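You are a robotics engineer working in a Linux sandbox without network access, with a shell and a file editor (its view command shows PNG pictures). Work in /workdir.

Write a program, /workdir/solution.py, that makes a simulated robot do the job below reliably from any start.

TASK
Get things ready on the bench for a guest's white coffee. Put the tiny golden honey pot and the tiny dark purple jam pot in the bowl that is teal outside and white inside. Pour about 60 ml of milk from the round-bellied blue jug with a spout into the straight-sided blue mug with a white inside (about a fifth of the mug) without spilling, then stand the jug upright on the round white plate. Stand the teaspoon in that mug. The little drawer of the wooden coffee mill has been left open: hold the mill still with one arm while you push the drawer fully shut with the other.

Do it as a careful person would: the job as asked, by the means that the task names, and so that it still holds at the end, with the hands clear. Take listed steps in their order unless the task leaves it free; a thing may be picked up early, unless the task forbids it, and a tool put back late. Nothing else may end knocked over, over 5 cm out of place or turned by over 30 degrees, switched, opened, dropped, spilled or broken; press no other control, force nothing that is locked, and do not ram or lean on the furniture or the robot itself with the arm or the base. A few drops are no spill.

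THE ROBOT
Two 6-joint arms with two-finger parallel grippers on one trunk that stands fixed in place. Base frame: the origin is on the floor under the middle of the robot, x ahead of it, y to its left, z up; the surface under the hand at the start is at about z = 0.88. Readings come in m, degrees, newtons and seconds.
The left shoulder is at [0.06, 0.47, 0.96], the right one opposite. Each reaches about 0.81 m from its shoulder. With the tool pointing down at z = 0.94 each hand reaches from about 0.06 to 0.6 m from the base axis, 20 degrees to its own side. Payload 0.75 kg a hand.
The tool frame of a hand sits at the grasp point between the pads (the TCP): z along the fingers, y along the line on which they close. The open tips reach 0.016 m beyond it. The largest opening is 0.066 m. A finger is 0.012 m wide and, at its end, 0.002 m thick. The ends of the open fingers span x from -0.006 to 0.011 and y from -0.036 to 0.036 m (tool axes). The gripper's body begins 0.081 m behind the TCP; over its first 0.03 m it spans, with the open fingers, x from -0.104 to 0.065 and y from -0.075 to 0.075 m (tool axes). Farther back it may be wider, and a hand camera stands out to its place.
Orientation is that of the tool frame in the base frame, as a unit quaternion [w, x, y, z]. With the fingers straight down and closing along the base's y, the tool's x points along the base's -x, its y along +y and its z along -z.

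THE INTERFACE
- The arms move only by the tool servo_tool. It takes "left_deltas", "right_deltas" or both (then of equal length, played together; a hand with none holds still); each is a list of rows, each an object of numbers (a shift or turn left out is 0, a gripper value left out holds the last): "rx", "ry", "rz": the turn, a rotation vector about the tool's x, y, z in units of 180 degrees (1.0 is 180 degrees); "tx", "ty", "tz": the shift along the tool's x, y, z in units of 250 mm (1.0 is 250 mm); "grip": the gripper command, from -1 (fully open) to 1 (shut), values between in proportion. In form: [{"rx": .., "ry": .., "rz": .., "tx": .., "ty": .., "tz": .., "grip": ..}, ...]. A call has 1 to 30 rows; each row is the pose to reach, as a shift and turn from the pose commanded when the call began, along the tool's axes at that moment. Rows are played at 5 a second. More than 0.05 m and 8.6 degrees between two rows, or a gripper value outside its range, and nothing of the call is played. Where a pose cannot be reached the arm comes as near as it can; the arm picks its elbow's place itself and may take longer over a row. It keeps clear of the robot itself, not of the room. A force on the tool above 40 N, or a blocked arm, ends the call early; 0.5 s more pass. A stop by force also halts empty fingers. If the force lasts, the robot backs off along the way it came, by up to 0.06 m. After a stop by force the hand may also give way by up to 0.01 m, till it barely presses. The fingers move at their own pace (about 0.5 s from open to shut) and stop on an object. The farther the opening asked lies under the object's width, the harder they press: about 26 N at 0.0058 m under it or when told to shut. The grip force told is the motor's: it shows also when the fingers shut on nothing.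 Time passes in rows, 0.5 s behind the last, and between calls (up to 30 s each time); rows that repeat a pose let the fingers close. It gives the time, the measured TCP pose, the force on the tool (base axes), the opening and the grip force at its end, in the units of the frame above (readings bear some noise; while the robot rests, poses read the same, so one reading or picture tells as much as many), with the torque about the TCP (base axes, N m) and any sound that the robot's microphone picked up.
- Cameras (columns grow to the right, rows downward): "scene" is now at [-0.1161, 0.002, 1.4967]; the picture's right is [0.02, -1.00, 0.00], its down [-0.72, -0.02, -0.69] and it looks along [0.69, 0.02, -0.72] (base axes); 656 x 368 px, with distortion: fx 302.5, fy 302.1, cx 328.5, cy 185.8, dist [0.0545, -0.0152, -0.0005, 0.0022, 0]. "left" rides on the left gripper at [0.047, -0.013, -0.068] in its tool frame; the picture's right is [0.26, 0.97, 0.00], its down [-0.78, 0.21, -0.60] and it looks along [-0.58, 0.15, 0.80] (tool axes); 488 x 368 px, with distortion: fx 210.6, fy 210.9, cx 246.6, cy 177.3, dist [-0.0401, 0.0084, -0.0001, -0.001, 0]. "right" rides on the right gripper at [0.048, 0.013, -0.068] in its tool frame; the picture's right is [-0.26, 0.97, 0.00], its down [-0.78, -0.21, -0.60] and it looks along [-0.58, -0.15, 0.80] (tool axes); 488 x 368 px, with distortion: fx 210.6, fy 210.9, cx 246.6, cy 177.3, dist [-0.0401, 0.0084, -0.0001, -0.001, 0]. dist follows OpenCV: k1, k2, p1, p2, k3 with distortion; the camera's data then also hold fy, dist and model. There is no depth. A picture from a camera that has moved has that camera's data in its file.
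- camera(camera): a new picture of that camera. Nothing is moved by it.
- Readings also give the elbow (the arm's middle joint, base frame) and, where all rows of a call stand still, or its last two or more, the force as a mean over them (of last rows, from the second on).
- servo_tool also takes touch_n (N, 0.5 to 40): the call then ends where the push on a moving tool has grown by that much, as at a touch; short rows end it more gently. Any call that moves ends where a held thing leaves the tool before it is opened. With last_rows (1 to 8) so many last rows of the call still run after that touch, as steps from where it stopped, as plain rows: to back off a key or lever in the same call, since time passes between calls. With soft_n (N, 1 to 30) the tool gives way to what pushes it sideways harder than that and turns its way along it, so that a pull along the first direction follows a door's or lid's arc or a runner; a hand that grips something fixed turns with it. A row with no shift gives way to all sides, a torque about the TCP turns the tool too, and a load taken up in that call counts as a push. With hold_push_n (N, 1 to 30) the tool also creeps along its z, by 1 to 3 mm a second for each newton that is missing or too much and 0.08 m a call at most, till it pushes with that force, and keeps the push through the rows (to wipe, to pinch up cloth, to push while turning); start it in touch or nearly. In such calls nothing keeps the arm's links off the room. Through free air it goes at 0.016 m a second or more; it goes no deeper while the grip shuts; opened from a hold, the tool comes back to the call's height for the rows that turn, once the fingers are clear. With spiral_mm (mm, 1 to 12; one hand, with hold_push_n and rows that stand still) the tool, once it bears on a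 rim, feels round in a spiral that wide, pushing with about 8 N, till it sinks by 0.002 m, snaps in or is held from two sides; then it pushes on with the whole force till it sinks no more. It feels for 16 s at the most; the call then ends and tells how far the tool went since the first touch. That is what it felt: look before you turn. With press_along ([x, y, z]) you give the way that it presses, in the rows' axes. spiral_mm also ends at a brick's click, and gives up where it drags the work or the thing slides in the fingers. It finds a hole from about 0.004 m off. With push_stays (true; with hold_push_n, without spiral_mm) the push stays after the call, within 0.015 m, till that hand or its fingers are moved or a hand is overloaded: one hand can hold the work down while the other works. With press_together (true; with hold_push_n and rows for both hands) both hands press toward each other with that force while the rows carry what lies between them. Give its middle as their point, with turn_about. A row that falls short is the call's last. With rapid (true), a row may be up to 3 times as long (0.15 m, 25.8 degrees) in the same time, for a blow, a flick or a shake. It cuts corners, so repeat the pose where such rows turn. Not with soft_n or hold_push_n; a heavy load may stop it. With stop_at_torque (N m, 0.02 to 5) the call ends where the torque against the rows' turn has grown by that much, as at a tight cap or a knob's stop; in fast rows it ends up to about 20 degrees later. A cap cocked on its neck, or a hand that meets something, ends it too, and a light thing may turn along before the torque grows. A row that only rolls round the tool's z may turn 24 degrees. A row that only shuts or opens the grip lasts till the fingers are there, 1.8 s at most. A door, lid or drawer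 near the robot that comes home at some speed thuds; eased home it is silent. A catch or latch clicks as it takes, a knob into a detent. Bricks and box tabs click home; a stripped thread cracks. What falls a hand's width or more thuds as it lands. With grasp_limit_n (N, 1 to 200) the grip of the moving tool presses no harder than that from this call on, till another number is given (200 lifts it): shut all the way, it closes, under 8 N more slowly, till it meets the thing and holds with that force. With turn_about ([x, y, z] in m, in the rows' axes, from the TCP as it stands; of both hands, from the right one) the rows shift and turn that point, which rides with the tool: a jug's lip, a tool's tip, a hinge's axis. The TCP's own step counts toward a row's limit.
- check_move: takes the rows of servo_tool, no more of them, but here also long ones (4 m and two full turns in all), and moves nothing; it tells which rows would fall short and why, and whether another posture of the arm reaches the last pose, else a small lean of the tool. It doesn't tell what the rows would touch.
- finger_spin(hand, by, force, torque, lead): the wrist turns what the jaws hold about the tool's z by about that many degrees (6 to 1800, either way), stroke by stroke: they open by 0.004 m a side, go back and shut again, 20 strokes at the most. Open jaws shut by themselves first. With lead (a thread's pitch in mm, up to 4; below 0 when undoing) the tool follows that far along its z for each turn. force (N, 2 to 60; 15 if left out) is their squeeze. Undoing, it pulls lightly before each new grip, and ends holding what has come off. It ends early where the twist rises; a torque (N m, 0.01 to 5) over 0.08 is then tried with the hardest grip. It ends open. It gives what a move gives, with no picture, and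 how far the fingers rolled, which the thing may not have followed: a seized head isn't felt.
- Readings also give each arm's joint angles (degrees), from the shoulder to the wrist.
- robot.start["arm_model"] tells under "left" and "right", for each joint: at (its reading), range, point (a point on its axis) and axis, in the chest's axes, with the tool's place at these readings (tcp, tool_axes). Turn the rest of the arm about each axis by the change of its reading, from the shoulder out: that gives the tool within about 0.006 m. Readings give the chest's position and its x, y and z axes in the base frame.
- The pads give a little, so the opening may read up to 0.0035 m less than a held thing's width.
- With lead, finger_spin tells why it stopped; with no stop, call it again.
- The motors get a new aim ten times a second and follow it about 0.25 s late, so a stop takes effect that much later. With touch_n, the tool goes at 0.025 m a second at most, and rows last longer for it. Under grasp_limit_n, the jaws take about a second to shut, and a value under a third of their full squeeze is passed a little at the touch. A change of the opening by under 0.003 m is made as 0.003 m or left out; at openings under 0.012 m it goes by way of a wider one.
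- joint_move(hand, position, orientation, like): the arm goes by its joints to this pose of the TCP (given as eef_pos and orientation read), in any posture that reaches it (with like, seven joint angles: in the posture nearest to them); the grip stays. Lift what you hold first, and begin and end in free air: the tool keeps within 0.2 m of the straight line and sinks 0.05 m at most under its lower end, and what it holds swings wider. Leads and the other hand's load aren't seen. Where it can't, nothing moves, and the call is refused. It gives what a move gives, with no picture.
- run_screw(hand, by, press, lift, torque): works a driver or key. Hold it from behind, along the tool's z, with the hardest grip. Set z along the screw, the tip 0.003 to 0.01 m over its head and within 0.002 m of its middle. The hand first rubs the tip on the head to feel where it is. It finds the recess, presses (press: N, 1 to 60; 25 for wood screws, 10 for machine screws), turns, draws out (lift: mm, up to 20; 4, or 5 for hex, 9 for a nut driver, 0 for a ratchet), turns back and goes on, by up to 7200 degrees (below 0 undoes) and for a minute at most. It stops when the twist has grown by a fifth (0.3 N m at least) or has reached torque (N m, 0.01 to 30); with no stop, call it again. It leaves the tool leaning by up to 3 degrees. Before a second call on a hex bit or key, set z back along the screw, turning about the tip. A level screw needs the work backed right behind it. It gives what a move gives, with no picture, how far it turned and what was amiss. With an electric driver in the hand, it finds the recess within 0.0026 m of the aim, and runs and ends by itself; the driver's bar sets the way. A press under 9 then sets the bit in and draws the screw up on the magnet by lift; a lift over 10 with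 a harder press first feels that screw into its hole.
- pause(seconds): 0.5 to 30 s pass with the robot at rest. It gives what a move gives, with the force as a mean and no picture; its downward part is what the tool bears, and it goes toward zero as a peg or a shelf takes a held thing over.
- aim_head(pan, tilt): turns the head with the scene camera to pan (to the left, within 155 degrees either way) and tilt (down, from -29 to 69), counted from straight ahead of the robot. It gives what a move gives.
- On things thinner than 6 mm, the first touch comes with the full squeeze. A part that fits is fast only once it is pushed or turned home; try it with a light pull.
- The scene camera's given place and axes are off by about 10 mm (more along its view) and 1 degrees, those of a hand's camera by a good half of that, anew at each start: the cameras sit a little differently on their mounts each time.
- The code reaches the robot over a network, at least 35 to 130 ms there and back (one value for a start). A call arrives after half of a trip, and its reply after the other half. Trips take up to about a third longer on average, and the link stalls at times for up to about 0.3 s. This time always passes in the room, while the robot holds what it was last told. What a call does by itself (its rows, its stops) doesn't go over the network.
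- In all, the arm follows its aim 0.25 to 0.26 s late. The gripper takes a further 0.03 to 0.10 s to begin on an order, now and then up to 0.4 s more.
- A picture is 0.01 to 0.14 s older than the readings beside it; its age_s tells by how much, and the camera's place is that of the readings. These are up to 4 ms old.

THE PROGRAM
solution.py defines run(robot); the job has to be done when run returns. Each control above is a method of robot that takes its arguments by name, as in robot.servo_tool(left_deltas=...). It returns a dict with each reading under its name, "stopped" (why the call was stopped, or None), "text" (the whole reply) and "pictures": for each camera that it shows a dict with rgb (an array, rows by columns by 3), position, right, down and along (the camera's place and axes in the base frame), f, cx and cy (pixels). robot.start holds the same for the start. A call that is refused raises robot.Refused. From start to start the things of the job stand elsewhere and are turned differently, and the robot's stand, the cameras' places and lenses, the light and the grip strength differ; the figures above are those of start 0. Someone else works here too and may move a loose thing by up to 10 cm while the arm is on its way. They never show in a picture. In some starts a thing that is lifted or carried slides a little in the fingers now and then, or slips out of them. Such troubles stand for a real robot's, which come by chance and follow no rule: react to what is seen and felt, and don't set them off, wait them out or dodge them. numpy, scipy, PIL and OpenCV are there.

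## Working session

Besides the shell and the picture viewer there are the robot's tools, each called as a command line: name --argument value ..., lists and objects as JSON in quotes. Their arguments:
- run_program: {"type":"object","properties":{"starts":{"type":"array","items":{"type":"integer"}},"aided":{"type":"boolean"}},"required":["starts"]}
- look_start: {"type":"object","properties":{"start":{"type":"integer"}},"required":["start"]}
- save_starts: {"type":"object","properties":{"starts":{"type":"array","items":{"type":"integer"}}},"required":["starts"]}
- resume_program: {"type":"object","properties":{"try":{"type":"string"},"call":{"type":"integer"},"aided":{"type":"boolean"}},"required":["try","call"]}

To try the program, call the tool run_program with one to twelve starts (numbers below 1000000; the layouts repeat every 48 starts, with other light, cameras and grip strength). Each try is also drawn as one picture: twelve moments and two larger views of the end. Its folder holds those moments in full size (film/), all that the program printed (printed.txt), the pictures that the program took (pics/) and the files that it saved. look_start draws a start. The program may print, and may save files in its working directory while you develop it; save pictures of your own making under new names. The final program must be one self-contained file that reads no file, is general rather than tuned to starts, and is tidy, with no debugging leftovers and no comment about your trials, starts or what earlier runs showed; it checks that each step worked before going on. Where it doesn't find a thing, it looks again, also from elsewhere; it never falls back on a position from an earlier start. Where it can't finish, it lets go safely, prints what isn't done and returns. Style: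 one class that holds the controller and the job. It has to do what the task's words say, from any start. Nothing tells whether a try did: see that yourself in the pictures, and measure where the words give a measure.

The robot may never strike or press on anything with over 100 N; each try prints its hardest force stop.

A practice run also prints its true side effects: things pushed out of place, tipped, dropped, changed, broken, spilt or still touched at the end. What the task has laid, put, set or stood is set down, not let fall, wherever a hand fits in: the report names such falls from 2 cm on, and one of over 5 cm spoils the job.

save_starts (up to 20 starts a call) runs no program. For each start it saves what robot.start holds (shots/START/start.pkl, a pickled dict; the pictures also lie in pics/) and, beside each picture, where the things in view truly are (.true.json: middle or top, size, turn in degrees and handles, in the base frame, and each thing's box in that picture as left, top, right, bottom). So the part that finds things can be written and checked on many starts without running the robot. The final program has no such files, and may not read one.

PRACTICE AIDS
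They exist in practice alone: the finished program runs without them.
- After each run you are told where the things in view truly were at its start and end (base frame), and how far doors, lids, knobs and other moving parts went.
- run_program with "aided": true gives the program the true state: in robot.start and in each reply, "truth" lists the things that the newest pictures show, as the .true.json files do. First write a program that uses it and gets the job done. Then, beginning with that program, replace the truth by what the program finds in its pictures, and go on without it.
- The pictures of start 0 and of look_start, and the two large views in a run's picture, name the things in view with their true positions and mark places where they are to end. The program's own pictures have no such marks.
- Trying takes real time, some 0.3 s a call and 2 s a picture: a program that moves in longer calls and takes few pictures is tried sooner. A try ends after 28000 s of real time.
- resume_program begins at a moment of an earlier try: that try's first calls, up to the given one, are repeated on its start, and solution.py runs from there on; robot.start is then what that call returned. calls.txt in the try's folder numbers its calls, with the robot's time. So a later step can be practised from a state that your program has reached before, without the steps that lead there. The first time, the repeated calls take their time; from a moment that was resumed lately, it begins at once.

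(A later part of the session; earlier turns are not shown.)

```bash
cd /workdir/dev; cat src/d_motion.py src/e_handling.py
```

```text
    # ------------------------------------------------------------------ clearance

    def arm_balls(self, hand, q, width):
        """Centres and radii of balls that cover an arm; the fingers' come first."""
        base = self.base(hand)
        elbow, tool = self.links(base, q + self.state[self.slot[hand + " joints"]])
        finger = FINGER_BALLS + (0, width / 2, 0, 0)
        balls = np.r_[finger, finger * (1, -1, 1, 1), HAND_BALLS]
        along = np.arange(6)[:, None] / 6
        upper = base[:3, 3] + (elbow[..., None, :3, 3] - base[:3, 3]) * along[2:]
        centres = np.concatenate([moved(tool, balls[:, :3]), moved(elbow, along * (0, 0, FOREARM)), upper], -2)
        return centres, np.r_[balls[:, 3], np.array([60, 50, 40, 32, 32, 38, 35, 35, 40, 55]) * MM]

    def distance(self, points, names, clutter=True):
        """Distance from points to the named things and to the clutter on the bench."""
        result = np.full(points.shape[:-1], 1.0, np.float32)
        points = points.astype(np.float32)
        if clutter and self.clutter is not None:
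            cells = np.clip(np.int32((points[..., :2] - self.clutter.origin) / self.clutter.cell + 0.5),
                            0, np.array(self.clutter.gap.shape) - 1)
            gap = self.clutter.gap[cells[..., 0], cells[..., 1]]
            result = np.hypot(gap, np.maximum(points[..., 2] - BENCH - self.clutter.height, 0))
        for name in names:
            pose = self.pose(name).astype(np.float32)
            local = (points - pose[:3, 3]) @ pose[:3, :3]
            close = np.abs(local).max(-1) < (0.32 if name == "mill" else 0.19)
            x, y, z = local[close].T
            for cx, cy, hx, hy, rounding, low, high, wall in self.things[name].solids.astype(np.float32):
                side = np.hypot(np.maximum(np.abs(x - cx) - hx, 0), np.maximum(np.abs(y - cy) - hy, 0)) - rounding
                side = np.maximum(side, -side - wall) if wall else side
                rise = np.maximum(low - z, z - high)
                gap = np.hypot(np.maximum(side, 0), np.maximum(rise, 0)) + np.minimum(np.maximum(side, rise), 0)
                result[close] = np.minimum(result[close], gap)
        return result

    def map_clutter(self, view):
        """Mark the parts of the bench on which something other than the things of the job lies."""
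        cell, origin = 0.005, np.array([0.1, -0.8])
        xs, ys = origin[0] + cell * np.arange(150), origin[1] + cell * np.arange(320)
        places = np.c_[grid(xs, ys).T, np.full(len(xs) * len(ys), BENCH + 0.02)]
        pixels = self.project(view, places).reshape(len(xs), len(ys), 2)
        explained = cv2.dilate(np.uint8(self.ranges(view, self.known()) < 9), np.ones((9, 9))) > 0
        odd = self.sample(np.float32((view.maps["bench"] < 0.3) & ~explained & ~self.screen(view)), pixels) > 0.5
        self.bench_front = min([self.bench_front] + [self.pose(name)[0, 3] for name in self.known()
                                                     if self.things[name].holder is None])
        odd[xs < self.bench_front] = False
        odd = cv2.morphologyEx(np.uint8(odd), cv2.MORPH_OPEN, np.ones((4, 4)))
        self.clutter = Record(origin=origin, cell=cell, height=0.055,
                              gap=cv2.distanceTransform(1 - odd, cv2.DIST_L2, 5) * cell - 0.002)
        self.debug("clutter")

    def clearance(self, hand, poses, opening, load=None, near=(), later=()):
        """The smallest gap round an arm at each tool pose; a joint near its stop counts as a small gap.

        load is a held thing's name with its pose in the tool frame. The fingers and the load may
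        touch what is named in near, which may include "bench". later holds tool poses at
        which the other arm is going to be, if not where it is.
        """
        q = self.solve(hand, poses)
        reached = ~np.isnan(q[..., 0])
        result, q = np.full(reached.shape, -1.0), q[reached]
        if not len(q):
            return result
        centres, radii = self.arm_balls(hand, q, opening)
        count = 2 * len(FINGER_BALLS)
        if load is not None:
            balls = self.things[load[0]].balls
            centres = np.concatenate([moved((poses @ load[1])[reached], balls[:, :3]), centres], -2)
            radii, count = np.r_[balls[:, 3], radii], count + len(balls)
        names = [name for name in self.known()
                 if self.things[name].holder not in HANDS and (load is None or name != load[0])]
        gaps = np.c_[self.distance(centres[:, :count], [name for name in names if name not in near]),
                     self.distance(centres[:, count:], names)]
        above = centres[..., 2] - BENCH
        above[:, :count] += "bench" in near
        gaps = np.minimum(gaps, above) - radii
        other = HANDS[hand == "left"]
        for posture in self.solve(other, later) if len(later) else [self.joints(other)]:
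            for centre, radius in zip(*self.arm_balls(other, posture, self.width(other))):
                if np.linalg.norm(centres[:, -12] - centre, axis=-1).min() < 0.45:
                    gaps = np.minimum(gaps, np.linalg.norm(centres - centre, axis=-1) - radii - radius - 0.015)
        stops = np.minimum(q - JOINT_LOW, JOINT_HIGH - q) * (0.1, 0.1, 0.06, 0.1, 0.14, 0.1)
        result[reached] = np.minimum(gaps.min(-1), stops.min(-1))
        return result

    def load(self, hand):
        name = self.held(hand)
        return name and (name, self.own_pose(name))

    # ------------------------------------------------------------------ moving

    @staticmethod
    def line(start, goal, step=0.01):
        """Tool poses along the straight way, without its start."""
        length, angle = apart(start, goal)
        count = int(max(length, 0.16 * angle) / step) + 1
        shares = np.arange(1, count + 1)[:, None] / count
        poses = shift(*(start[:3, 3] + shares * (goal - start)[:3, 3]).T)
        swing = Rotation.from_matrix(goal[:3, :3] @ start[:3, :3].T).as_rotvec()
        poses[:, :3, :3] = Rotation.from_rotvec(shares * swing).as_matrix() @ start[:3, :3]
        return poses

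    def route(self, hand, goal, upright=False):
        """A free way of the tool to a pose; with upright the tool turns about the vertical only."""
        start, load = self.tool(hand), self.load(hand)
        opening = max(self.width(hand), self.opening[hand])
        ends = np.array([start, goal])
        end_gaps = self.clearance(hand, ends, opening, load)

        def passable(poses, margin):
            away = np.linalg.norm(poses[:, None, :3, 3] - ends[:, :3, 3], axis=-1)
            needed = np.minimum((end_gaps - 0.003 + 0.2 * away).min(1), margin)
            return self.clearance(hand, poses, opening, load) > np.maximum(needed, -0.03)

        def smooth(poses):
            return np.abs(np.diff(self.solve(hand, poses), axis=0)).max() < 25 * DEG

        nodes = np.array([start, goal, shift(z=0.06) @ start, shift(z=0.06) @ goal])
        for margin, count, scatter in ((0.025, 60, 1.0), (0.018, 160, 1.6), (0.008, 300, 2.5)):
            straight = self.line(start, goal, 0.003)
            extra = straight[self.random.integers(len(straight), size=count)]
            swings = self.random.normal(size=(count, 3)) * scatter * ((0, 0, 0.5) if upright else (0.25, 0.25, 0.5))
            extra[:, :3, :3] = Rotation.from_rotvec(swings).as_matrix() @ extra[:, :3, :3]
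            extra[:, :3, 3] += self.random.normal(size=(count, 3)) * scatter * 0.05 + (0, 0, 0.04 * scatter)
            extra[:, :2, 3] += (SHOULDER[hand] - extra[:, :3, 3])[:, :2] * self.random.random((count, 1)) * 0.08 * scatter
            nodes = np.concatenate([nodes, extra[passable(extra, margin) & (extra[:, 0, 3] > 0.16)]])
            lengths, angles = apart(nodes[:, None], nodes[None])
            q = self.solve(hand, nodes)
            strokes = np.nan_to_num(np.abs(q[:, None] - q).max(-1), nan=9.0)
            costs = np.maximum(lengths, 0.3 * angles) + 0.05 * strokes + 0.02
            costs[(strokes > 150 * DEG) | (angles > 170 * DEG)] = np.inf
            cleared = {}
            for _ in range(200):
                totals, before = dijkstra(costs, indices=1, return_predecessors=True)
                if np.isinf(totals[0]):
                    break
                path, node = [], 0
                while node != 1:
                    edge = (node, before[node])
                    if edge not in cleared:
                        poses = self.line(*nodes[list(edge)])
                        if not (smooth(np.r_[nodes[node][None], poses]) and passable(poses, margin).all()):
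                            costs[edge] = costs[edge[::-1]] = np.inf
                            break
                        cleared[edge] = poses
                    path.append(cleared[edge])
                    node = edge[1]
                else:
                    return np.concatenate(path)
        raise Trouble(f"the {hand} arm has no free way")

    def lag(self, hand, q, rising):
        """How far from their command friction and weight leave the joints, by the way they last turned."""
        elbow, tool = self.links(np.eye(4), q)
        lever = np.hypot(*(tool @ shift(z=-0.12))[:2, 3]) + 0.6 * np.hypot(*elbow[:2, 3])
        usual = np.where(rising, (-0.22, 0.15, 0, -0.22, -0.22, -0.22), (0.22, 0.5 + 3.5 * lever, 0.8, 0.22, 0.22, 0.22))
        return usual * DEG + np.where(rising, *self.trim[hand])

    def place_joints(self, hand, q):
        """Go to joint angles by the robot's own joint move, which also sets the command anew."""
        pose = self.read_tool(hand, q)
        self.now = self.robot.joint_move(
            hand=hand, position=pose[:3, 3].tolist(),
            orientation=np.roll(Rotation.from_matrix(pose[:3, :3]).as_quat(), 1).tolist(),
            like=np.insert(q * SENSE[hand] / DEG, 2, 0).tolist())
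        self.command[hand] = q

    def play(self, hand, commands, **options):
        """Send joint commands as rows of tool poses."""
        for part in np.array_split(commands, (len(commands) + 29) // 30):
            steps = np.linalg.inv(self.read_tool(hand, self.command[hand])) @ self.read_tool(hand, part)
            values = np.c_[steps[:, :3, 3] / 0.25, Rotation.from_matrix(steps[:, :3, :3]).as_rotvec() / np.pi,
                           np.full(len(part), 1 - 2 * self.opening[hand] / OPEN)]
            rows = [dict(zip(("tx", "ty", "tz", "rx", "ry", "rz", "grip"), row)) for row in values.tolist()]
            self.now = self.robot.servo_tool(**{hand + "_deltas": rows}, **options)
            self.command[hand], stopped = part[-1], self.now["stopped"]
            if stopped:
                q = self.joints(hand)
                self.command[hand] = q - self.lag(hand, q, self.rising[hand])
                self.place_joints(hand, self.command[hand])
                raise Trouble(f"the {hand} arm was stopped: {stopped}")

    def follow(self, hand, path, pace=1.0, free=True):
        """Move along true tool poses, leading each joint by its lag; in free air the lag is learned."""
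        wanted = self.solve(hand, path)
        if np.isnan(wanted).any():
            raise Trouble(f"the {hand} arm does not reach")
        commands, rising, anchor = [self.command[hand]], self.rising[hand], self.joints(hand)
        for q in wanted:
            moving = np.abs(q - anchor) > 0.1 * DEG
            rising, anchor = np.where(moving, q > anchor, rising), np.where(moving, q, anchor)
            commands.append(q - self.lag(hand, q, rising))
        commands = np.array(commands)
        given, true = self.read_tool(hand, commands), np.r_[self.tool(hand)[None], path]
        efforts = [np.abs(np.diff(commands, axis=0)).max(1) / (13 * DEG)]
        for poses, share in ((given, 1.0), (true, pace)):
            lengths, angles = apart(poses[1:], poses[:-1])
            efforts += [lengths / (0.045 * share), angles / (7.8 * DEG * share)]
        efforts = np.r_[0, np.cumsum(np.max(efforts, 0) + 1e-6)]
        marks = np.linspace(0, efforts[-1], int(efforts[-1]) + 2)[1:]
        if len(marks) > 3:
            marks = np.r_[0.4 * marks[0], marks[:-1], 0.3 * marks[-2] + 0.7 * marks[-1], marks[-1]]
        self.rising[hand] = rising
        self.play(hand, np.array([np.interp(marks, efforts, joint) for joint in commands.T]).T)
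        if free:
            misses = np.clip(self.joints(hand) - wanted[-1], -1.5 * DEG, 1.5 * DEG)
            self.trim[hand] = np.clip(self.trim[hand] + [misses * rising, misses * ~rising], -3.5 * DEG, 3.5 * DEG)

    def settle(self, hand, goal, tolerance):
        """Take out what is left between the tool and its goal."""
        for _ in range(3):
            length, angle = apart(self.tool(hand), goal)
            if max(length, 0.08 * angle) < tolerance:
                break
            self.follow(hand, goal[None])
        self.debug("settle", hand, ((self.tool(hand) - goal)[:3, 3] / MM).round(1), (self.trim[hand] / DEG).round(1).tolist())

    def slide(self, hand, goal, pace, free=True):
        """Move straight toward a tool pose."""
        self.follow(hand, self.line(self.tool(hand), goal, 0.003), pace, free)

    def reach(self, hand, goal, tolerance=0.0015):
        self.slide(hand, goal, 0.4)
        self.settle(hand, goal, tolerance)

    def withdraw(self, hand):
        """Draw the fingers back along themselves, as far as the arm can."""
        path = self.tool(hand) @ shift(z=-np.arange(1, 15) * 0.005)
        path = path[np.cumsum(np.isnan(self.solve(hand, path)[:, 0])) == 0]
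        if len(path):
            self.follow(hand, path, 0.4, free=False)

    def travel(self, hand, goal, tolerance=0.008):
        """Move to a tool pose by a free way; the jug tips no more than it does at the ends, and goes gently."""
        load = self.held(hand)
        self.follow(hand, self.route(hand, goal, upright=load == "jug"), {None: 1.0, "jug": 0.5}.get(load, 0.75))
        self.settle(hand, goal, tolerance)

    def grip(self, hand, opening):
        self.opening[hand] = opening
        self.play(hand, self.command[hand][None])

    @staticmethod
    def lookout(hand, closer=0.0):
        """Where a hand waits: out of the head's sight, with its camera on the middle of the bench."""
        side = 1 if hand == "left" else -1
        return shift(0.27, (0.36 - closer) * side, BENCH + 0.29) @ pointing((150 * closer - 62) * DEG * side, 18 * DEG)

    def park(self, hand, closer=0.0):
        """Go to the lookout; a hand with the jug goes near it and keeps the jug upright."""
        goal, load = self.lookout(hand, closer), self.load(hand)
        if load and load[0] == "jug":
            goals = self.tool_for("jug", shift(0.3, goal[1, 3], BENCH + 0.1) @ turn("z", np.arange(12) * 30 * DEG))
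            goal = goals[self.merit(hand, goals, self.clearance(hand, goals, self.width(hand), load)).argmax()]
        if apart(self.tool(hand), goal)[0] > 0.05:
            self.travel(hand, goal, 0.05)
        if not load and self.opening[hand] < OPEN:
            self.grip(hand, OPEN)


    # ------------------------------------------------------------------ finding, picking and placing

    def survey(self, *needed):
        """Bring the things' places up to date; look again, from elsewhere, for needed ones that are missing."""
        if set(needed) <= set(self.known()) and not self.doubted and not self.register(self.view("scene")).gone:
            return
        free = [hand for hand in HANDS if self.held(hand) is None]
        for pan, tilt, closer in ((0, 46, 0.0), (20, 50, 0.12), (-20, 50, 0.2)):
            for hand in HANDS:
                self.park(hand, closer * (hand in free))
            if np.abs(np.subtract(self.now["head pan, tilt"], (pan, tilt))).max() > 1:
                self.now = self.robot.aim_head(pan=pan, tilt=tilt)
            for name in self.doubted:
                self.things[name].pose = None
            self.doubted.clear()
            views = [self.view(camera) for camera in ["scene"] + free]
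            self.locate(views)
            if self.known():
                self.map_clutter(views[0])
            self.debug("places")
            missing = [name for name in needed if name not in self.known()]
            if not missing:
                return
        raise Trouble("cannot find the " + " and the ".join(missing))

    def look(self, hand, name=None, doubt_mm=2.0):
        """Fit a hand's near view to the thing that it goes for, and to what the hands carry."""
        if name is not None:
            self.loosen(name, (doubt_mm, doubt_mm, 0), (0, 0, doubt_mm / 3 * (self.things[name].turns > 1)))
        for load in filter(None, map(self.held, HANDS)):
            self.loosen(load, 2, (1.5, 2.5, 1.5))
        view = self.register(self.view(hand))
        if name in view.gone or view.seen.get(name, 1) < 0.4:
            self.doubted.add(name)
            raise Trouble(f"the {name} is not where it was")
        return view

    def grasp_gaps(self, hand, poses, opening, near):
        """The least clearance at tool poses and on the way in to them."""
        gaps = self.clearance(hand, poses, opening, near=near)
        for back in (0.03, 0.065):
            good = gaps > 0
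            gaps[good] = np.minimum(gaps[good], self.clearance(hand, poses[good] @ shift(z=-back), opening, near=near))
        return gaps

    def load_gaps(self, hand, name, grasps, stations, opening):
        """The least clearance of each grasp (rows) for each series (columns) of stations of the held thing."""
        gaps = np.ones((len(grasps), len(stations)))
        owns = np.broadcast_to(np.linalg.inv(grasps)[:, None], gaps.shape + (4, 4))
        for station in np.moveaxis(stations, 1, 0):
            good = gaps > 0
            poses = (station @ grasps[:, None])[good]
            gaps[good] = np.minimum(gaps[good], self.clearance(hand, poses, opening, (name, owns[good])))
        return gaps

    def merit(self, hand, poses, gaps):
        """How good tool poses are: room enough, an elbow that isn't stretched and a short way there."""
        q = np.nan_to_num(self.solve(hand, poses), nan=-9.0)
        strokes = np.abs(q - self.joints(hand)).max(-1)
        return np.minimum(gaps, ROOM) - 0.001 * strokes - 0.004 * ramp(q[..., 2], 45 * DEG, 20 * DEG)

    def place_merits(self, hand, name, grasps, place):
        """The merit of each grasp (rows) for each of a place's goals (columns)."""
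        goals = self.frame(place.holder) @ place.goals
        poses = goals @ grasps[:, None]
        gaps = self.load_gaps(hand, name, grasps, shift(z=place.above) @ goals[:, None], place.opening)
        free = gaps > 0
        gaps[free] = np.minimum(gaps[free], self.grasp_gaps(hand, poses[free], place.opening, (name, "bench")))
        return np.where(gaps > 0, self.merit(hand, poses, gaps) - place.costs, -1)

    def choose_grasp(self, name, grip, place):
        """The hand and grasp that suit best, both where a thing is and at the place where it is to go."""
        options, poses = [], self.pose(name) @ grip.grasps
        for hand in HANDS:
            gaps = self.grasp_gaps(hand, poses, grip.opening, (name, "bench"))
            merits = np.where(gaps > 0, self.merit(hand, poses, gaps) - grip.costs, -1)
            best = np.argsort(-merits)[:30]
            merits = merits[best] + self.place_merits(hand, name, grip.grasps[best], place).max(1, initial=-1)
            options.append((merits.max(), hand, grip.grasps[best[merits.argmax()]]))
        merit, hand, grasp = max(options, key=lambda option: option[0])
        self.debug("note", "choose", name, hand, round(merit, 4), (grasp[:3, 2]).round(2), (grasp[:3, 0]).round(2))
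        if merit < -0.5:
            raise Trouble(f"no hand has room to move the {name}")
        return hand, grasp

    def clasp(self, hand, name, grasp, grip):
        """Go in to a grasp by sight and close the fingers on the thing."""
        self.opening[hand] = grip.opening
        self.travel(hand, self.pose(name) @ grasp @ shift(z=-0.065))
        for back, doubt in ((0.03, 8.0), (0.0, 1.5)):
            self.look(hand, name, doubt)
            goal = self.pose(name) @ grasp @ shift(z=-back)
            aside = np.linalg.inv(self.tool(hand)) @ goal
            if np.hypot(*aside[:2, 3]) > 0.003:
                self.reach(hand, goal @ shift(z=-aside[2, 3]), tolerance=0.002)
            self.reach(hand, goal)
        self.look(hand, name, 1.5)
        self.settle(hand, self.pose(name) @ grasp, 0.002)
        self.grip(hand, 0.0)
        self.least_width[hand] = grip.widths[0]
        self.debug("note", "gripped", name, self.width(hand), self.now[hand + "_gripper_force"])
        if not grip.widths[0] < self.width(hand) < grip.widths[1]:
            self.grip(hand, grip.opening)
            self.doubted.add(name)
            raise Trouble(f"the {name} is not between the fingers")

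    def pick(self, hand, name, grasp, grip):
        """Take a thing, lift it off and see how it sits in the hand."""
        self.clasp(hand, name, grasp, grip)
        self.things[name].taken_from = self.pose(name)[:3, 3]
        self.assume(name, np.linalg.inv(self.tool(hand)) @ self.pose(name), (1, 2, 1), 1.5, holder=hand)
        self.slide(hand, shift(z=0.03) @ self.tool(hand), 0.3)
        self.check_load(hand)
        self.look(hand)

    def check_load(self, hand):
        if self.width(hand) < self.least_width[hand]:
            raise Trouble(f"the {self.held(hand)} has slipped out")

    def tool_for(self, name, pose):
        """The tool pose that puts a held thing at a pose."""
        return pose @ np.linalg.inv(self.own_pose(name))

    def set_down(self, name, place):
        """Carry a held thing to the best of a place's goals, lower it by sight and let it go."""
        hand = self.things[name].holder
        merits = self.place_merits(hand, name, np.linalg.inv(self.own_pose(name))[None], place)[0]
        if merits.max(initial=-1) < -0.5:
            raise Trouble(f"there is no room to set the {name} down")

        def over(height):
            return self.tool_for(name, shift(z=height) @ self.frame(place.holder) @ place.goals[merits.argmax()])

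        self.travel(hand, over(place.above))
        self.look(hand, place.holder, 8.0)
        self.settle(hand, over(place.above), 0.004)
        self.reach(hand, over(0.012), tolerance=0.003)
        self.look(hand, place.holder)
        self.settle(hand, over(0.012), 0.0015)
        self.check_load(hand)
        self.slide(hand, over(-0.002), 0.12, free=False)
        pose = np.linalg.inv(self.frame(place.holder)) @ self.pose(name)
        self.debug("note", "set down", name, (pose[:3, 3] / MM).round(1), pose[:3, 2].round(2))
        self.grip(hand, place.opening)
        self.assume(name, pose, (3, 3, 1), (1, 1, 3), place.holder)
        self.withdraw(hand)

    def move(self, name, grip, place):
        """Take a thing, unless it is in a hand already, and set it down at a place."""
        if self.things[name].holder not in HANDS:
            hand, grasp = self.choose_grasp(name, grip, place)
            self.pick(hand, name, grasp, grip)
        hand = self.things[name].holder
        self.set_down(name, place)
        return hand

    def bench_place(self, name):
        """Free places on the bench round a thing; nearer ones cost less."""
        steps = np.arange(-3, 4) * 0.035
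        x, y, heading = grid(steps, steps, np.arange(18) * 20 * DEG)
        thing = self.things[name]
        here, balls = thing.taken_from if thing.holder in HANDS else self.pose(name)[:3, 3], thing.balls
        goals = shift(here[0] + x, here[1] + y, BENCH) @ turn("z", heading)
        gaps = (self.distance(moved(goals, balls[:, :3]), self.others(name)) - balls[:, 3]).min(1)
        free = (gaps > 0.012) & (goals[:, 0, 3] > self.bench_front - 0.005)
        costs = 0.04 * np.hypot(x, y) + 0.004 * ramp(gaps, 0.03, 0.012)
        return Record(holder=None, goals=goals[free], costs=costs[free], above=0.04, opening=OPEN)
```

```bash
cd /workdir/dev; cat src/f_job.py; cat dbg.py build.py ed.py
```

```text
    # ------------------------------------------------------------------ the pots

    def put_pot(self, name):
        """Stand a pot in the bowl, to one side of the middle and across from a pot that is there."""
        self.survey(name, "bowl")
        heading, lean, roll = grid(np.arange(24) * 15 * DEG, np.array([0, 15, 30]) * DEG, (0, np.pi))
        grip = Record(grasps=fingertips(0, 0.017, heading, lean, roll), costs=0.004 * lean,
                      opening=OPEN, widths=(0.03, 0.047))
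        sides, offset = np.arange(8) * 45 * DEG, 0.019
        for other in self.known():
            if self.things[other].holder == "bowl":
                x, y = self.own_pose(other)[:2, 3]
                sides, offset = np.arctan2(-y, -x) + np.zeros(1), np.clip(0.044 - np.hypot(x, y), 0.015, 0.028)
        side, spin = grid(sides, np.arange(12) * 30 * DEG)
        goals = turn("z", side) @ shift(offset, 0, BOWL_FLOOR) @ turn("z", spin)
        hand = self.move(name, grip, Record(holder="bowl", goals=goals, costs=0.0, above=0.08, opening=0.054))
        self.debug("shot", hand, name)

    # ------------------------------------------------------------------ the milk

    def pouring(self, azimuth, skew, tilt):
        """The jug's pose with its lip over the mug: its foot swung up toward an azimuth, its spout turned by skew."""
        tilts = np.array([36, 42, 50, 60, 80]) * DEG
        back, above = (np.interp(tilt, tilts, row) * MM for row in ((12, 9, 6, 5, 5), (53, 48, 39, 29, 23)))
        return (shift(*self.pose("mug")[:3, 3]) @ turn("z", azimuth) @ shift(back, 0, MUG_RIM + above)
                @ turn("y", -np.asarray(tilt)) @ turn("z", skew) @ shift(*-JUG_LIP))

    def pour_merits(self, grasps):
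        """Ways to pour (azimuth, skew), and the merit of each grasp (rows) for each of them (columns)."""
        ways = grid(np.arange(36) * 10 * DEG, np.arange(-32, 33, 8) * DEG)
        stations = self.pouring(*ways[..., None], np.array([76, 36, 50, 63]) * DEG)
        gaps = self.load_gaps("right", "jug", grasps, stations, 0.006)
        merits = np.min([self.merit("right", stations[:, i] @ grasps[:, None], gaps + 0.003) for i in (0, 1)], 0)
        return ways.T, np.where(gaps > 0, merits - 0.012 * np.abs(ways[1]), -1)

    def take_jug(self):
        """Take the jug by its handle in the right hand; if need be, first turn it on the bench by its neck."""
        if self.held("right") == "jug" and self.width("right") < 0.02:
            return
        lean, roll = grid(np.array([8, 15, 22]) * DEG, (0, np.pi))
        handle = Record(grasps=fingertips(0.0395, 0.0552 - 0.008 * lean, np.pi, lean, roll), opening=0.03,
                        widths=(0.002, 0.016))
        prospects = self.pour_merits(handle.grasps)[1].max(1) + 0.008 * lean
        self.debug("note", "prospects", prospects.round(4))
        if prospects.max() < -0.5:
            raise Trouble("the mug is out of reach")

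        def merits(stands):
            poses = stands[:, None] @ handle.grasps
            gaps = self.grasp_gaps("right", poses, handle.opening, ("jug", "bench"))
            return np.where(gaps > 0.003, self.merit("right", poses, gaps) + prospects - prospects.max(), -1)

        for _ in range(2):
            if self.things["jug"].holder not in HANDS and merits(self.pose("jug")[None]).max() > -0.003:
                break
            place = self.bench_place("jug")
            place.costs = place.costs - 2 * merits(place.goals).max(1)
            best = np.argsort(place.costs)[:80]
            place.goals, place.costs = place.goals[best], place.costs[best]
            heading, lean, roll = grid(np.r_[-40:41:20, 140:221:20] * DEG, np.array([5, 20, 35, 45]) * DEG, (0, np.pi))
            neck = Record(grasps=fingertips(0, 0.08, heading, lean, roll) @ shift(z=0.004), opening=OPEN,
                          costs=0.002 * np.abs(np.sin(heading)) + 0.002 * lean, widths=(0.05, 0.064))
            self.look(self.move("jug", neck, place), "jug")
            self.park("left")
        choices = merits(self.pose("jug")[None])[0]
        self.debug("note", "handle grasps", choices.round(4))
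        if choices.max() < -0.5:
            raise Trouble("the jug's handle is out of reach")
        self.pick("right", "jug", handle.grasps[choices.argmax()], handle)

    def watch_post(self, stations):
        """The merit and the pose of the left hand that best sees into the mug, past the jug at these stations."""
        mug, later = self.pose("mug"), self.tool_for("jug", stations)
        heading, roll, pitch, distance = grid(np.arange(24) * 15 * DEG, np.arange(8) * 45 * DEG,
                                              np.array([10, 25, 40]) * DEG, (0.16, 0.2, 0.25, 0.3))
        eyes = shift(*mug[:3, 3]) @ shift(z=MUG_RIM) @ pointing(heading, 30 * DEG, roll) @ shift(z=-distance)
        poses = eyes @ turn("y", pitch) @ shift(*-CAMERA_MOUNT["left"])
        gaps = self.clearance("left", poses, OPEN, later=later)
        free = gaps > 0.003
        if not free.any():
            return -1.0, None
        around = heading[free, None] + np.linspace(-50, 50, 7) * DEG
        marks = mug[:3, 3] + np.stack(np.broadcast_arrays(np.cos(around), np.sin(around), 0.6), -1) * MUG_RADIUS
        rays = marks[..., None, :] + (eyes[free, None, :3, 3] - marks)[..., None, :] * np.linspace(0.3, 1, 9)[:, None]
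        jug, clear = self.things["jug"].balls, True
        for station, pose in zip(stations, later):
            centres, radii = self.arm_balls("right", self.solve("right", pose), 0.006)
            centres, radii = np.r_[centres, moved(station, jug[:, :3])], np.r_[radii, jug[:, 3]]
            clear &= (np.linalg.norm(rays[..., None, :] - centres, axis=-1) - radii).min((-1, -2)) > 0.004
        merits = (self.merit("left", poses[free], gaps[free] / 2) - 0.04 * distance[free]
                  - 0.03 * ramp(clear.mean(1), 0.8, 0))
        return merits.max(), poses[free][merits.argmax()]

    def milk_in_mug(self, view):
        """Millilitres in the mug, by the line that the milk draws on its far wall; none without a line."""
        mug = self.pose("mug")
        eye = moved(np.linalg.inv(mug), view.pose[None, :3, 3])[0]
        around = np.arctan2(-eye[1], -eye[0]) + np.linspace(-60, 60, 49) * DEG
        heights = np.arange(5, 45, 0.5) * MM
        wall = np.stack(np.broadcast_arrays(MUG_RADIUS * np.cos(around), MUG_RADIUS * np.sin(around), heights[:, None]), -1)
        mouth = wall + (eye - wall) * (MUG_RIM - wall[..., 2:]) / (eye[2] - wall[..., 2:])
        pixels = self.project(view, moved(mug, wall.reshape(-1, 3))).reshape(wall.shape[:2] + (2,))
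        clear = np.hypot(mouth[..., 0], mouth[..., 1]) < MUG_RADIUS - 0.001
        clear &= self.sample(np.float32(self.misleading(view, "mug")), pixels) < 0.1
        light = 2 * np.log(self.sample(view.shade, pixels).mean(-1))
        clear = clear[:-4] & clear[4:]
        steps = np.abs(cv2.blur((light[:-4] - light[4:]) * clear, (7, 1)))
        strength = (np.minimum(steps, 0.2) * clear).sum(1) / (clear.sum(1) + 8)
        level = heights[strength.argmax() + 2]
        self.debug("milk", view, level, strength, clear)
        return (level - MUG_FLOOR) * np.pi * MUG_RADIUS ** 2 * 1e6 if strength.max() > 0.05 else 0.0

    def pour_milk(self):
        """Tip the jug step by step while the left hand's camera watches the milk rise in the mug."""
        self.survey("jug", "mug")
        self.park("left")
        self.take_jug()
        ways, merits = self.pour_merits(np.linalg.inv(self.own_pose("jug"))[None])
        plans = []
        for i in np.argsort(-merits[0])[:16]:
            if merits[0, i] > -0.5:
                merit, post = self.watch_post(self.pouring(*ways[i], np.array([36, 55, 72]) * DEG))
                plans.append((merits[0, i] + merit, ways[i], post))
        merit, way, post = max(plans, key=lambda plan: plan[0], default=(-1, None, None))
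        if merit < -0.5:
            raise Trouble("there is no room to pour")
        self.debug("note", "pour plan", round(merit, 4), way / DEG, post[:3, 3].round(3))

        def tipped(tilts):
            return self.tool_for("jug", self.pouring(*way, tilts * DEG))

        def tip(start, end, pace, seconds):
            self.follow("right", tipped(np.linspace(start, end, int(abs(end - start)) + 2)[1:]), pace)
            self.now = self.robot.pause(seconds=seconds)
            self.check_load("right")
            return self.milk_in_mug(self.look("left", "mug", 0.5))

        self.travel("right", tipped(36))
        self.look("right")
        self.travel("left", post)
        milk, tilt = self.milk_in_mug(self.look("left", "mug", 8.0)), 36
        while milk < MILK_ML - 8 and tilt < 84:
            step = 8 if tilt < 40 else np.clip((MILK_ML - 4 - milk) / 5, 1, 5)
            milk, tilt = tip(tilt, tilt + step, 0.4, 2), tilt + step
        milk = tip(tilt, 36, 0.6, 1)
        self.park("left")
        if milk < MILK_ML - 12:
            raise Trouble(f"the mug holds only {milk:.0f} ml")
        print(f"The mug holds about {milk:.0f} ml of milk.")

    def put_jug(self):
        """Stand the jug on the plate."""
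        self.survey("jug", "plate")
        self.take_jug()
        x, y, heading = grid((-0.015, 0, 0.015), (-0.015, 0, 0.015), np.arange(24) * 15 * DEG)
        self.set_down("jug", Record(holder="plate", goals=shift(x, y, PLATE_FLOOR) @ turn("z", heading),
                                    costs=0.15 * np.hypot(x, y), above=0.05, opening=0.03))
        self.debug("shot", "right", "jug")

    # ------------------------------------------------------------------ the spoon

    def put_spoon(self):
        """Take the spoon near the end of its handle and stand it in the mug, bowl down."""
        self.survey("spoon", "mug")
        along, lean, roll = grid((-0.09, -0.08), np.array([0, 15, 30, 40, 50]) * DEG, (0, np.pi))
        grip = Record(grasps=fingertips(along, 0.0005 + 0.005 * np.sin(lean), 0.0, lean, roll),
                      costs=0.001 * roll + 0.1 * (along + 0.09), opening=0.026, widths=(0.0012, 0.013))
        side, lean, spin = grid(np.arange(12) * 30 * DEG, np.array([10, 22]) * DEG, np.arange(8) * 45 * DEG)
        goals = (turn("z", side) @ shift(-0.025 * lean, 0, MUG_FLOOR + 0.003) @ turn("y", np.pi / 2 + lean)
                 @ turn("x", spin) @ shift(*-SPOON_TIP))
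        costs = -0.01 * lean
        if "mill" in self.known():
            ends = moved(self.pose("mug") @ goals, SPOON_END[None])[:, 0]
            costs = costs - 0.06 * self.distance(ends, ["mill"], clutter=False).clip(0, 0.25)
        hand = self.move("spoon", grip, Record(holder="mug", goals=goals, costs=costs, above=0.1, opening=0.03))
        self.debug("shot", hand, "spoon")

    # ------------------------------------------------------------------ the mill

    def drawer_gap(self):
        return -self.own_pose("drawer")[1, 3]

    def pushing(self, gap, along, heading, lean, roll, steeper):
        """Fingertips on the drawer's front while it is open by a gap; the wider it is open, the steeper they stand."""
        lean = lean - steeper * ramp(gap, 0, 0.08)
        return self.pose("mill") @ shift(y=-DRAWER_FRONT - gap) @ fingertips(along, 0.063, heading, lean, roll)

    @staticmethod
    def mill_holds():
        """Pinches of the hopper's rim and of the lid's corners: the grasps, where to check their room, and costs."""
        side, slant, heading, lean, roll = grid(np.arange(24) * 15 * DEG, np.array([5, 17, 29]) * DEG,
                                                (np.pi / 2, -np.pi / 2), np.r_[0:61:15] * DEG, (0, np.pi))
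        rims = (turn("z", side) @ shift(HOPPER_RADIUS, 0, HOPPER_RIM) @ turn("y", slant)
                @ fingertips(0, -0.013, heading, lean, roll))
        costs = 0.01 * np.abs(slant - 17 * DEG) + 0.002 * lean
        side, heading, lean, roll = grid(np.r_[45:360:90] * DEG, np.r_[-45:46:15] * DEG, np.r_[60:91:10] * DEG,
                                         (np.pi / 2, -np.pi / 2))
        corners = turn("z", side) @ fingertips(MILL_CORNER, MILL_LID, np.pi + heading, lean, roll)
        return (np.r_[rims, corners], np.r_[rims, corners @ shift(z=-0.016)],
                np.r_[costs, 0.012 + 0.003 * np.abs(heading) - 0.004 * lean])

    def plan_mill(self, opening):
        """Which hand holds the mill and how, and which pushes the drawer and how."""
        holds, checks, hold_costs = self.mill_holds()
        pushes = grid((-0.028, 0, 0.028), np.r_[15:166:15] * DEG, np.r_[30:71:10] * DEG, np.arange(8) * 45 * DEG,
                      (0, 25 * DEG))
        along, heading, lean, _, steeper = pushes
        push_costs = 0.1 * np.abs(along) - 0.012 * np.sin(heading) * np.sin(lean - steeper / 2)
        stations = np.array([self.pushing(gap, *pushes) for gap in np.linspace(0.014, self.drawer_gap() + 0.02, 4)])
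        mill, plans = self.pose("mill"), []
        for holder, pusher in (HANDS, HANDS[::-1]):
            home = self.pushing(-0.014, *pushes)
            reached = np.flatnonzero(~np.isnan(self.solve(pusher, home)[:, 0]))
            gaps = self.clearance(pusher, stations[:, reached], 0.0, near=("drawer",)).min(0)
            merits = np.where(gaps > 0, self.merit(pusher, home[reached], gaps) - push_costs[reached], -1)
            hold_gaps = self.grasp_gaps(holder, mill @ checks, opening, ())
            free = np.flatnonzero(hold_gaps > 0)
            for i in np.argsort(-merits)[:40:3]:
                if merits[i] > -0.5 and len(free):
                    poses = mill @ holds[free]
                    gaps = self.clearance(holder, poses, opening, near=("mill",), later=stations[:, reached[i]])
                    gaps = np.minimum(gaps, 2 * hold_gaps[free])
                    totals = np.where(gaps > 0, merits[i] + self.merit(holder, poses, gaps) - hold_costs[free], -1)
                    plans.append((totals.max(), holder, holds[free[totals.argmax()]], pusher, pushes[:, reached[i]]))
        plan = max(plans, key=lambda plan: plan[0], default=(-1,))
        if plan[0] < -0.5:
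            raise Trouble("there is no room for both hands at the mill")
        self.debug("note", "mill plan", round(plan[0], 4), plan[1], plan[2][:3, 2:].T.round(3).tolist(), plan[4][0], (plan[4][1:] / DEG).round())
        return plan[1:]

    def shut_drawer(self):
        """Hold the mill by its hopper and ease the drawer home with the other hand's fingertips."""
        for hand in HANDS:
            self.park(hand)
        self.survey("mill")
        rim = Record(opening=0.034, widths=(0.0005, 0.016))
        holder, hold, pusher, push = self.plan_mill(rim.opening)

        def before(gap):
            return self.pushing(gap, *push)

        self.clasp(holder, "mill", hold, rim)
        self.slide(holder, shift(z=-0.006) @ self.tool(holder), 0.1, free=False)
        self.opening[pusher] = 0.0
        self.travel(pusher, before(self.drawer_gap() + 0.02))
        self.look(pusher, "mill")
        self.reach(pusher, before(self.drawer_gap() + 0.01))
        self.slide(pusher, before(0.01), 0.15, free=False)
        for beyond in (0.005, 0.012, 0.02):
            self.slide(pusher, before(-beyond), 0.05, free=False)
            gap = -DRAWER_FRONT - moved(np.linalg.inv(self.pose("mill")) @ self.tool(pusher), TIP[None])[0, 1]
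            self.debug("note", "pushed", beyond, round(gap, 4))
            if beyond > 0.01 and gap < 0.002:
                break
        self.slide(pusher, before(0.035), 0.3, free=False)
        self.assume("drawer", shift(y=-max(gap, 0)), (0, 5, 0), 0, holder="mill")
        self.look(pusher, "mill")
        self.debug("note", "drawer gap", round(self.drawer_gap(), 4))
        self.debug("shot", pusher, "mill")
        self.grip(holder, rim.opening)
        self.withdraw(holder)
        if self.drawer_gap() > 0.004:
            raise Trouble("the drawer is still open")

    # ------------------------------------------------------------------ the whole job

    def recover(self):
        """After a mishap: forget what has slipped out, and draw empty hands back from what they touch."""
        for hand in HANDS:
            name = self.held(hand)
            if name and self.width(hand) < self.least_width[hand]:
                self.things[name].pose = self.things[name].holder = None
            if not self.held(hand) and self.clearance(hand, self.tool(hand)[None], self.width(hand))[0] < 0.015:
                self.grip(hand, max(self.opening[hand], min(self.width(hand) + 0.02, OPEN)))
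                self.withdraw(hand)

    def put_aside(self):
        """Stand whatever the hands hold on the bench."""
        for name in filter(None, map(self.held, HANDS)):
            self.set_down(name, self.bench_place(name))

    def attempt(self, action, tries):
        """Do a step, with new tries after mishaps; tells whether it got done."""
        for count in range(tries):
            try:
                if count:
                    self.recover()
                action()
                return True
            except (Trouble, self.robot.Refused) as trouble:
                print(f"At {self.now['time']:.0f} s: {trouble}.")
                self.debug("note", "TROUBLE", trouble)
        return False

    def begin(self):
        for hand in HANDS:
            self.view(hand, self.robot.start["pictures"][hand])
        for hand in HANDS:
            self.place_joints(hand, self.solve(hand, self.lookout(hand)))

    def finish(self):
        for hand in sorted(HANDS, key=lambda hand: self.tool(hand)[0, 3]):
            self.park(hand)

    def run(self):
        steps = {"put the honey pot in the bowl": lambda: self.put_pot("honey"),
                 "put the jam pot in the bowl": lambda: self.put_pot("jam"),
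                 "pour the milk": self.pour_milk,
                 "stand the jug on the plate": self.put_jug,
                 "stand the teaspoon in the mug": self.put_spoon,
                 "shut the mill's drawer": self.shut_drawer}
        self.attempt(self.begin, 2)
        undone = []
        for description, step in steps.items():
            self.debug("note", "STEP", description)
            if not self.attempt(step, 5):
                undone.append(description)
                self.attempt(self.recover, 1)
                self.attempt(self.put_aside, 3)
        self.attempt(self.finish, 3)
        print("Not done: " + "; ".join(undone) + "." if undone else "All done.")


def run(robot):
    CoffeeJob(robot).run()


import time, pickle
np.set_printoptions(suppress=True, linewidth=200)
VERBOSE = {"register", "note", "places", "settle", "clutter", "milk", "shot"}
REC = []
LOG = [None]
def say(*a):
    if LOG[0] is None: print(*a)
    else: print(*a, file=LOG[0], flush=True)
SAVE = [True, 0]
def _overlay(self, view):
    im = cv2.resize(np.ascontiguousarray(view.lens["rgb"][:, :, ::-1]), None, fx=2, fy=2, interpolation=cv2.INTER_CUBIC)
    hulls = self.scenery(view, self.known())
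    if view.camera in HANDS: hulls += self.finger_hulls(view, 1) + self.finger_hulls(view, -1)
    idx, pts, px, n = self.outline(view, hulls, self.screen(view, False))
    for i, p in zip(idx, px):
        im[int(p[1] * 2 + .5):int(p[1] * 2 + 2), int(p[0] * 2 + .5):int(p[0] * 2 + 2)] = (0, 255, 0) if hulls[i].name in view.seen or hulls[i].name == "fingers" else (0, 0, 255)
    return im
def _debug(self, kind, *a):
    if kind not in VERBOSE: return
    if kind == "register":
        view = a[0]; SAVE[1] += 1
        say(f"  [{SAVE[1]}] t={self.now['time']} cpu={time.process_time():.0f} {view.camera}", " ".join(f"{k}:{v:.2f}" for k, v in view.seen.items()), "GONE" if view.gone else "", *view.gone)
        if SAVE[0]: cv2.imwrite(f"ov_{SAVE[1]:03d}_{view.camera}.jpg", _overlay(self, view))
    elif kind == "note": say(f" t={self.now['time']}", *a)
    elif kind == "milk":
        view, level, strength, clear = a
        say(f"  MILK [{SAVE[1]}] level {level/MM:.1f} ml {(level-MUG_FLOOR)*np.pi*MUG_RADIUS**2*1e6:.0f} strength {strength.max():.3f} lowest {6+clear.any(1).argmax()/2} clear {clear[34].mean():.2f} tilt {np.arccos(self.pose('jug')[2,2])/DEG:.1f}")
        REC.append(("milk", view.lens, view.pose, {n: self.pose(n) for n in self.known()}, self.misleading(view, "mug"))); pickle.dump(REC, open("rec.pkl", "wb"))
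    elif kind == "shot":
        view = self.view(a[0]); view.seen = {}; SAVE[1] += 1; cv2.imwrite(f"ov_{SAVE[1]:03d}_shot_{a[1]}.jpg", _overlay(self, view))
        REC.append((a[1], view.lens, view.pose, {n: self.pose(n) for n in self.known()}, self.screen(view))); pickle.dump(REC, open("rec.pkl", "wb"))
    elif kind == "places": say("  places", *[f"{n}={(self.pose(n)[:2,3]*1e3).round()}/{heading_of(self.pose(n))/DEG:.0f}" for n in self.known()])
    elif kind == "clutter":
        if SAVE[0]: cv2.imwrite("clutter.png", np.uint8(np.clip(self.clutter.gap * 3000, 0, 255))[::-1, ::-1])
    else: say("   ", kind, *[x.camera if isinstance(x, Record) else x for x in a])
CoffeeJob.debug = _debug

class Spy:
    def __init__(s, robot): s.rb = robot; s.start = robot.start; s.Refused = robot.Refused; s.n = 0; s.rec = []
    def __getattr__(s, name):
        def call(**k):
            r = getattr(s.rb, name)(**k); s.n += 1; s.rec.append((name, k, r if name != "camera" else dict(r, pictures={c: {a: b for a, b in p.items() if a != "rgb"} for c, p in r["pictures"].items()})))
            if name != "camera":
                h = k.get("hand") or ("left" if "left_deltas" in k else "right")
                odd = [l for l in r["text"].splitlines() if not l.startswith(("time", "left_", "right_", "chest", "head pan"))]
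                say(f"      #{s.n} {name[:5]} {h[0]} n={len(k.get(h + '_deltas', []))} t={r['time']} p={r[h + '_eef_pos']} w={r[h + '_width']} g={r[h + '_gripper_force']} F={r[h + '_ft_force']} q={np.delete(r[h + '_joint angles'], 2).round().astype(int).tolist()}", r["stopped"] or "", *odd)
            return r
        return call

def run(robot):
    LOG[0] = open("log.txt", "w")
    CoffeeJob(Spy(robot)).run()
import sys,glob,re
# build.py [experiment.py|final] -> solution.py ; always writes dev/sol.py (importable, with debug)
src=''.join(open(f).read() for f in sorted(glob.glob('/workdir/dev/src/*.py')))
dbg=open('/workdir/dev/dbg.py').read()
open('/workdir/dev/sol.py','w').write(src+dbg)
if len(sys.argv)>1:
    if sys.argv[1]=='final': out=''.join(l for l in src.splitlines(True) if not l.strip().startswith('self.debug('))
    else: out=src+dbg+(open(sys.argv[1]).read() if sys.argv[1]!='debug' else '')
    open('/workdir/solution.py','w').write(out); compile(out,'solution.py','exec')
def sub(f,a,b,n=1):
    f='/workdir/dev/'+f; s=open(f).read(); assert s.count(a)>=1,(f,a); open(f,'w').write(s.replace(a,b) if n==0 else s.replace(a,b,n))
```

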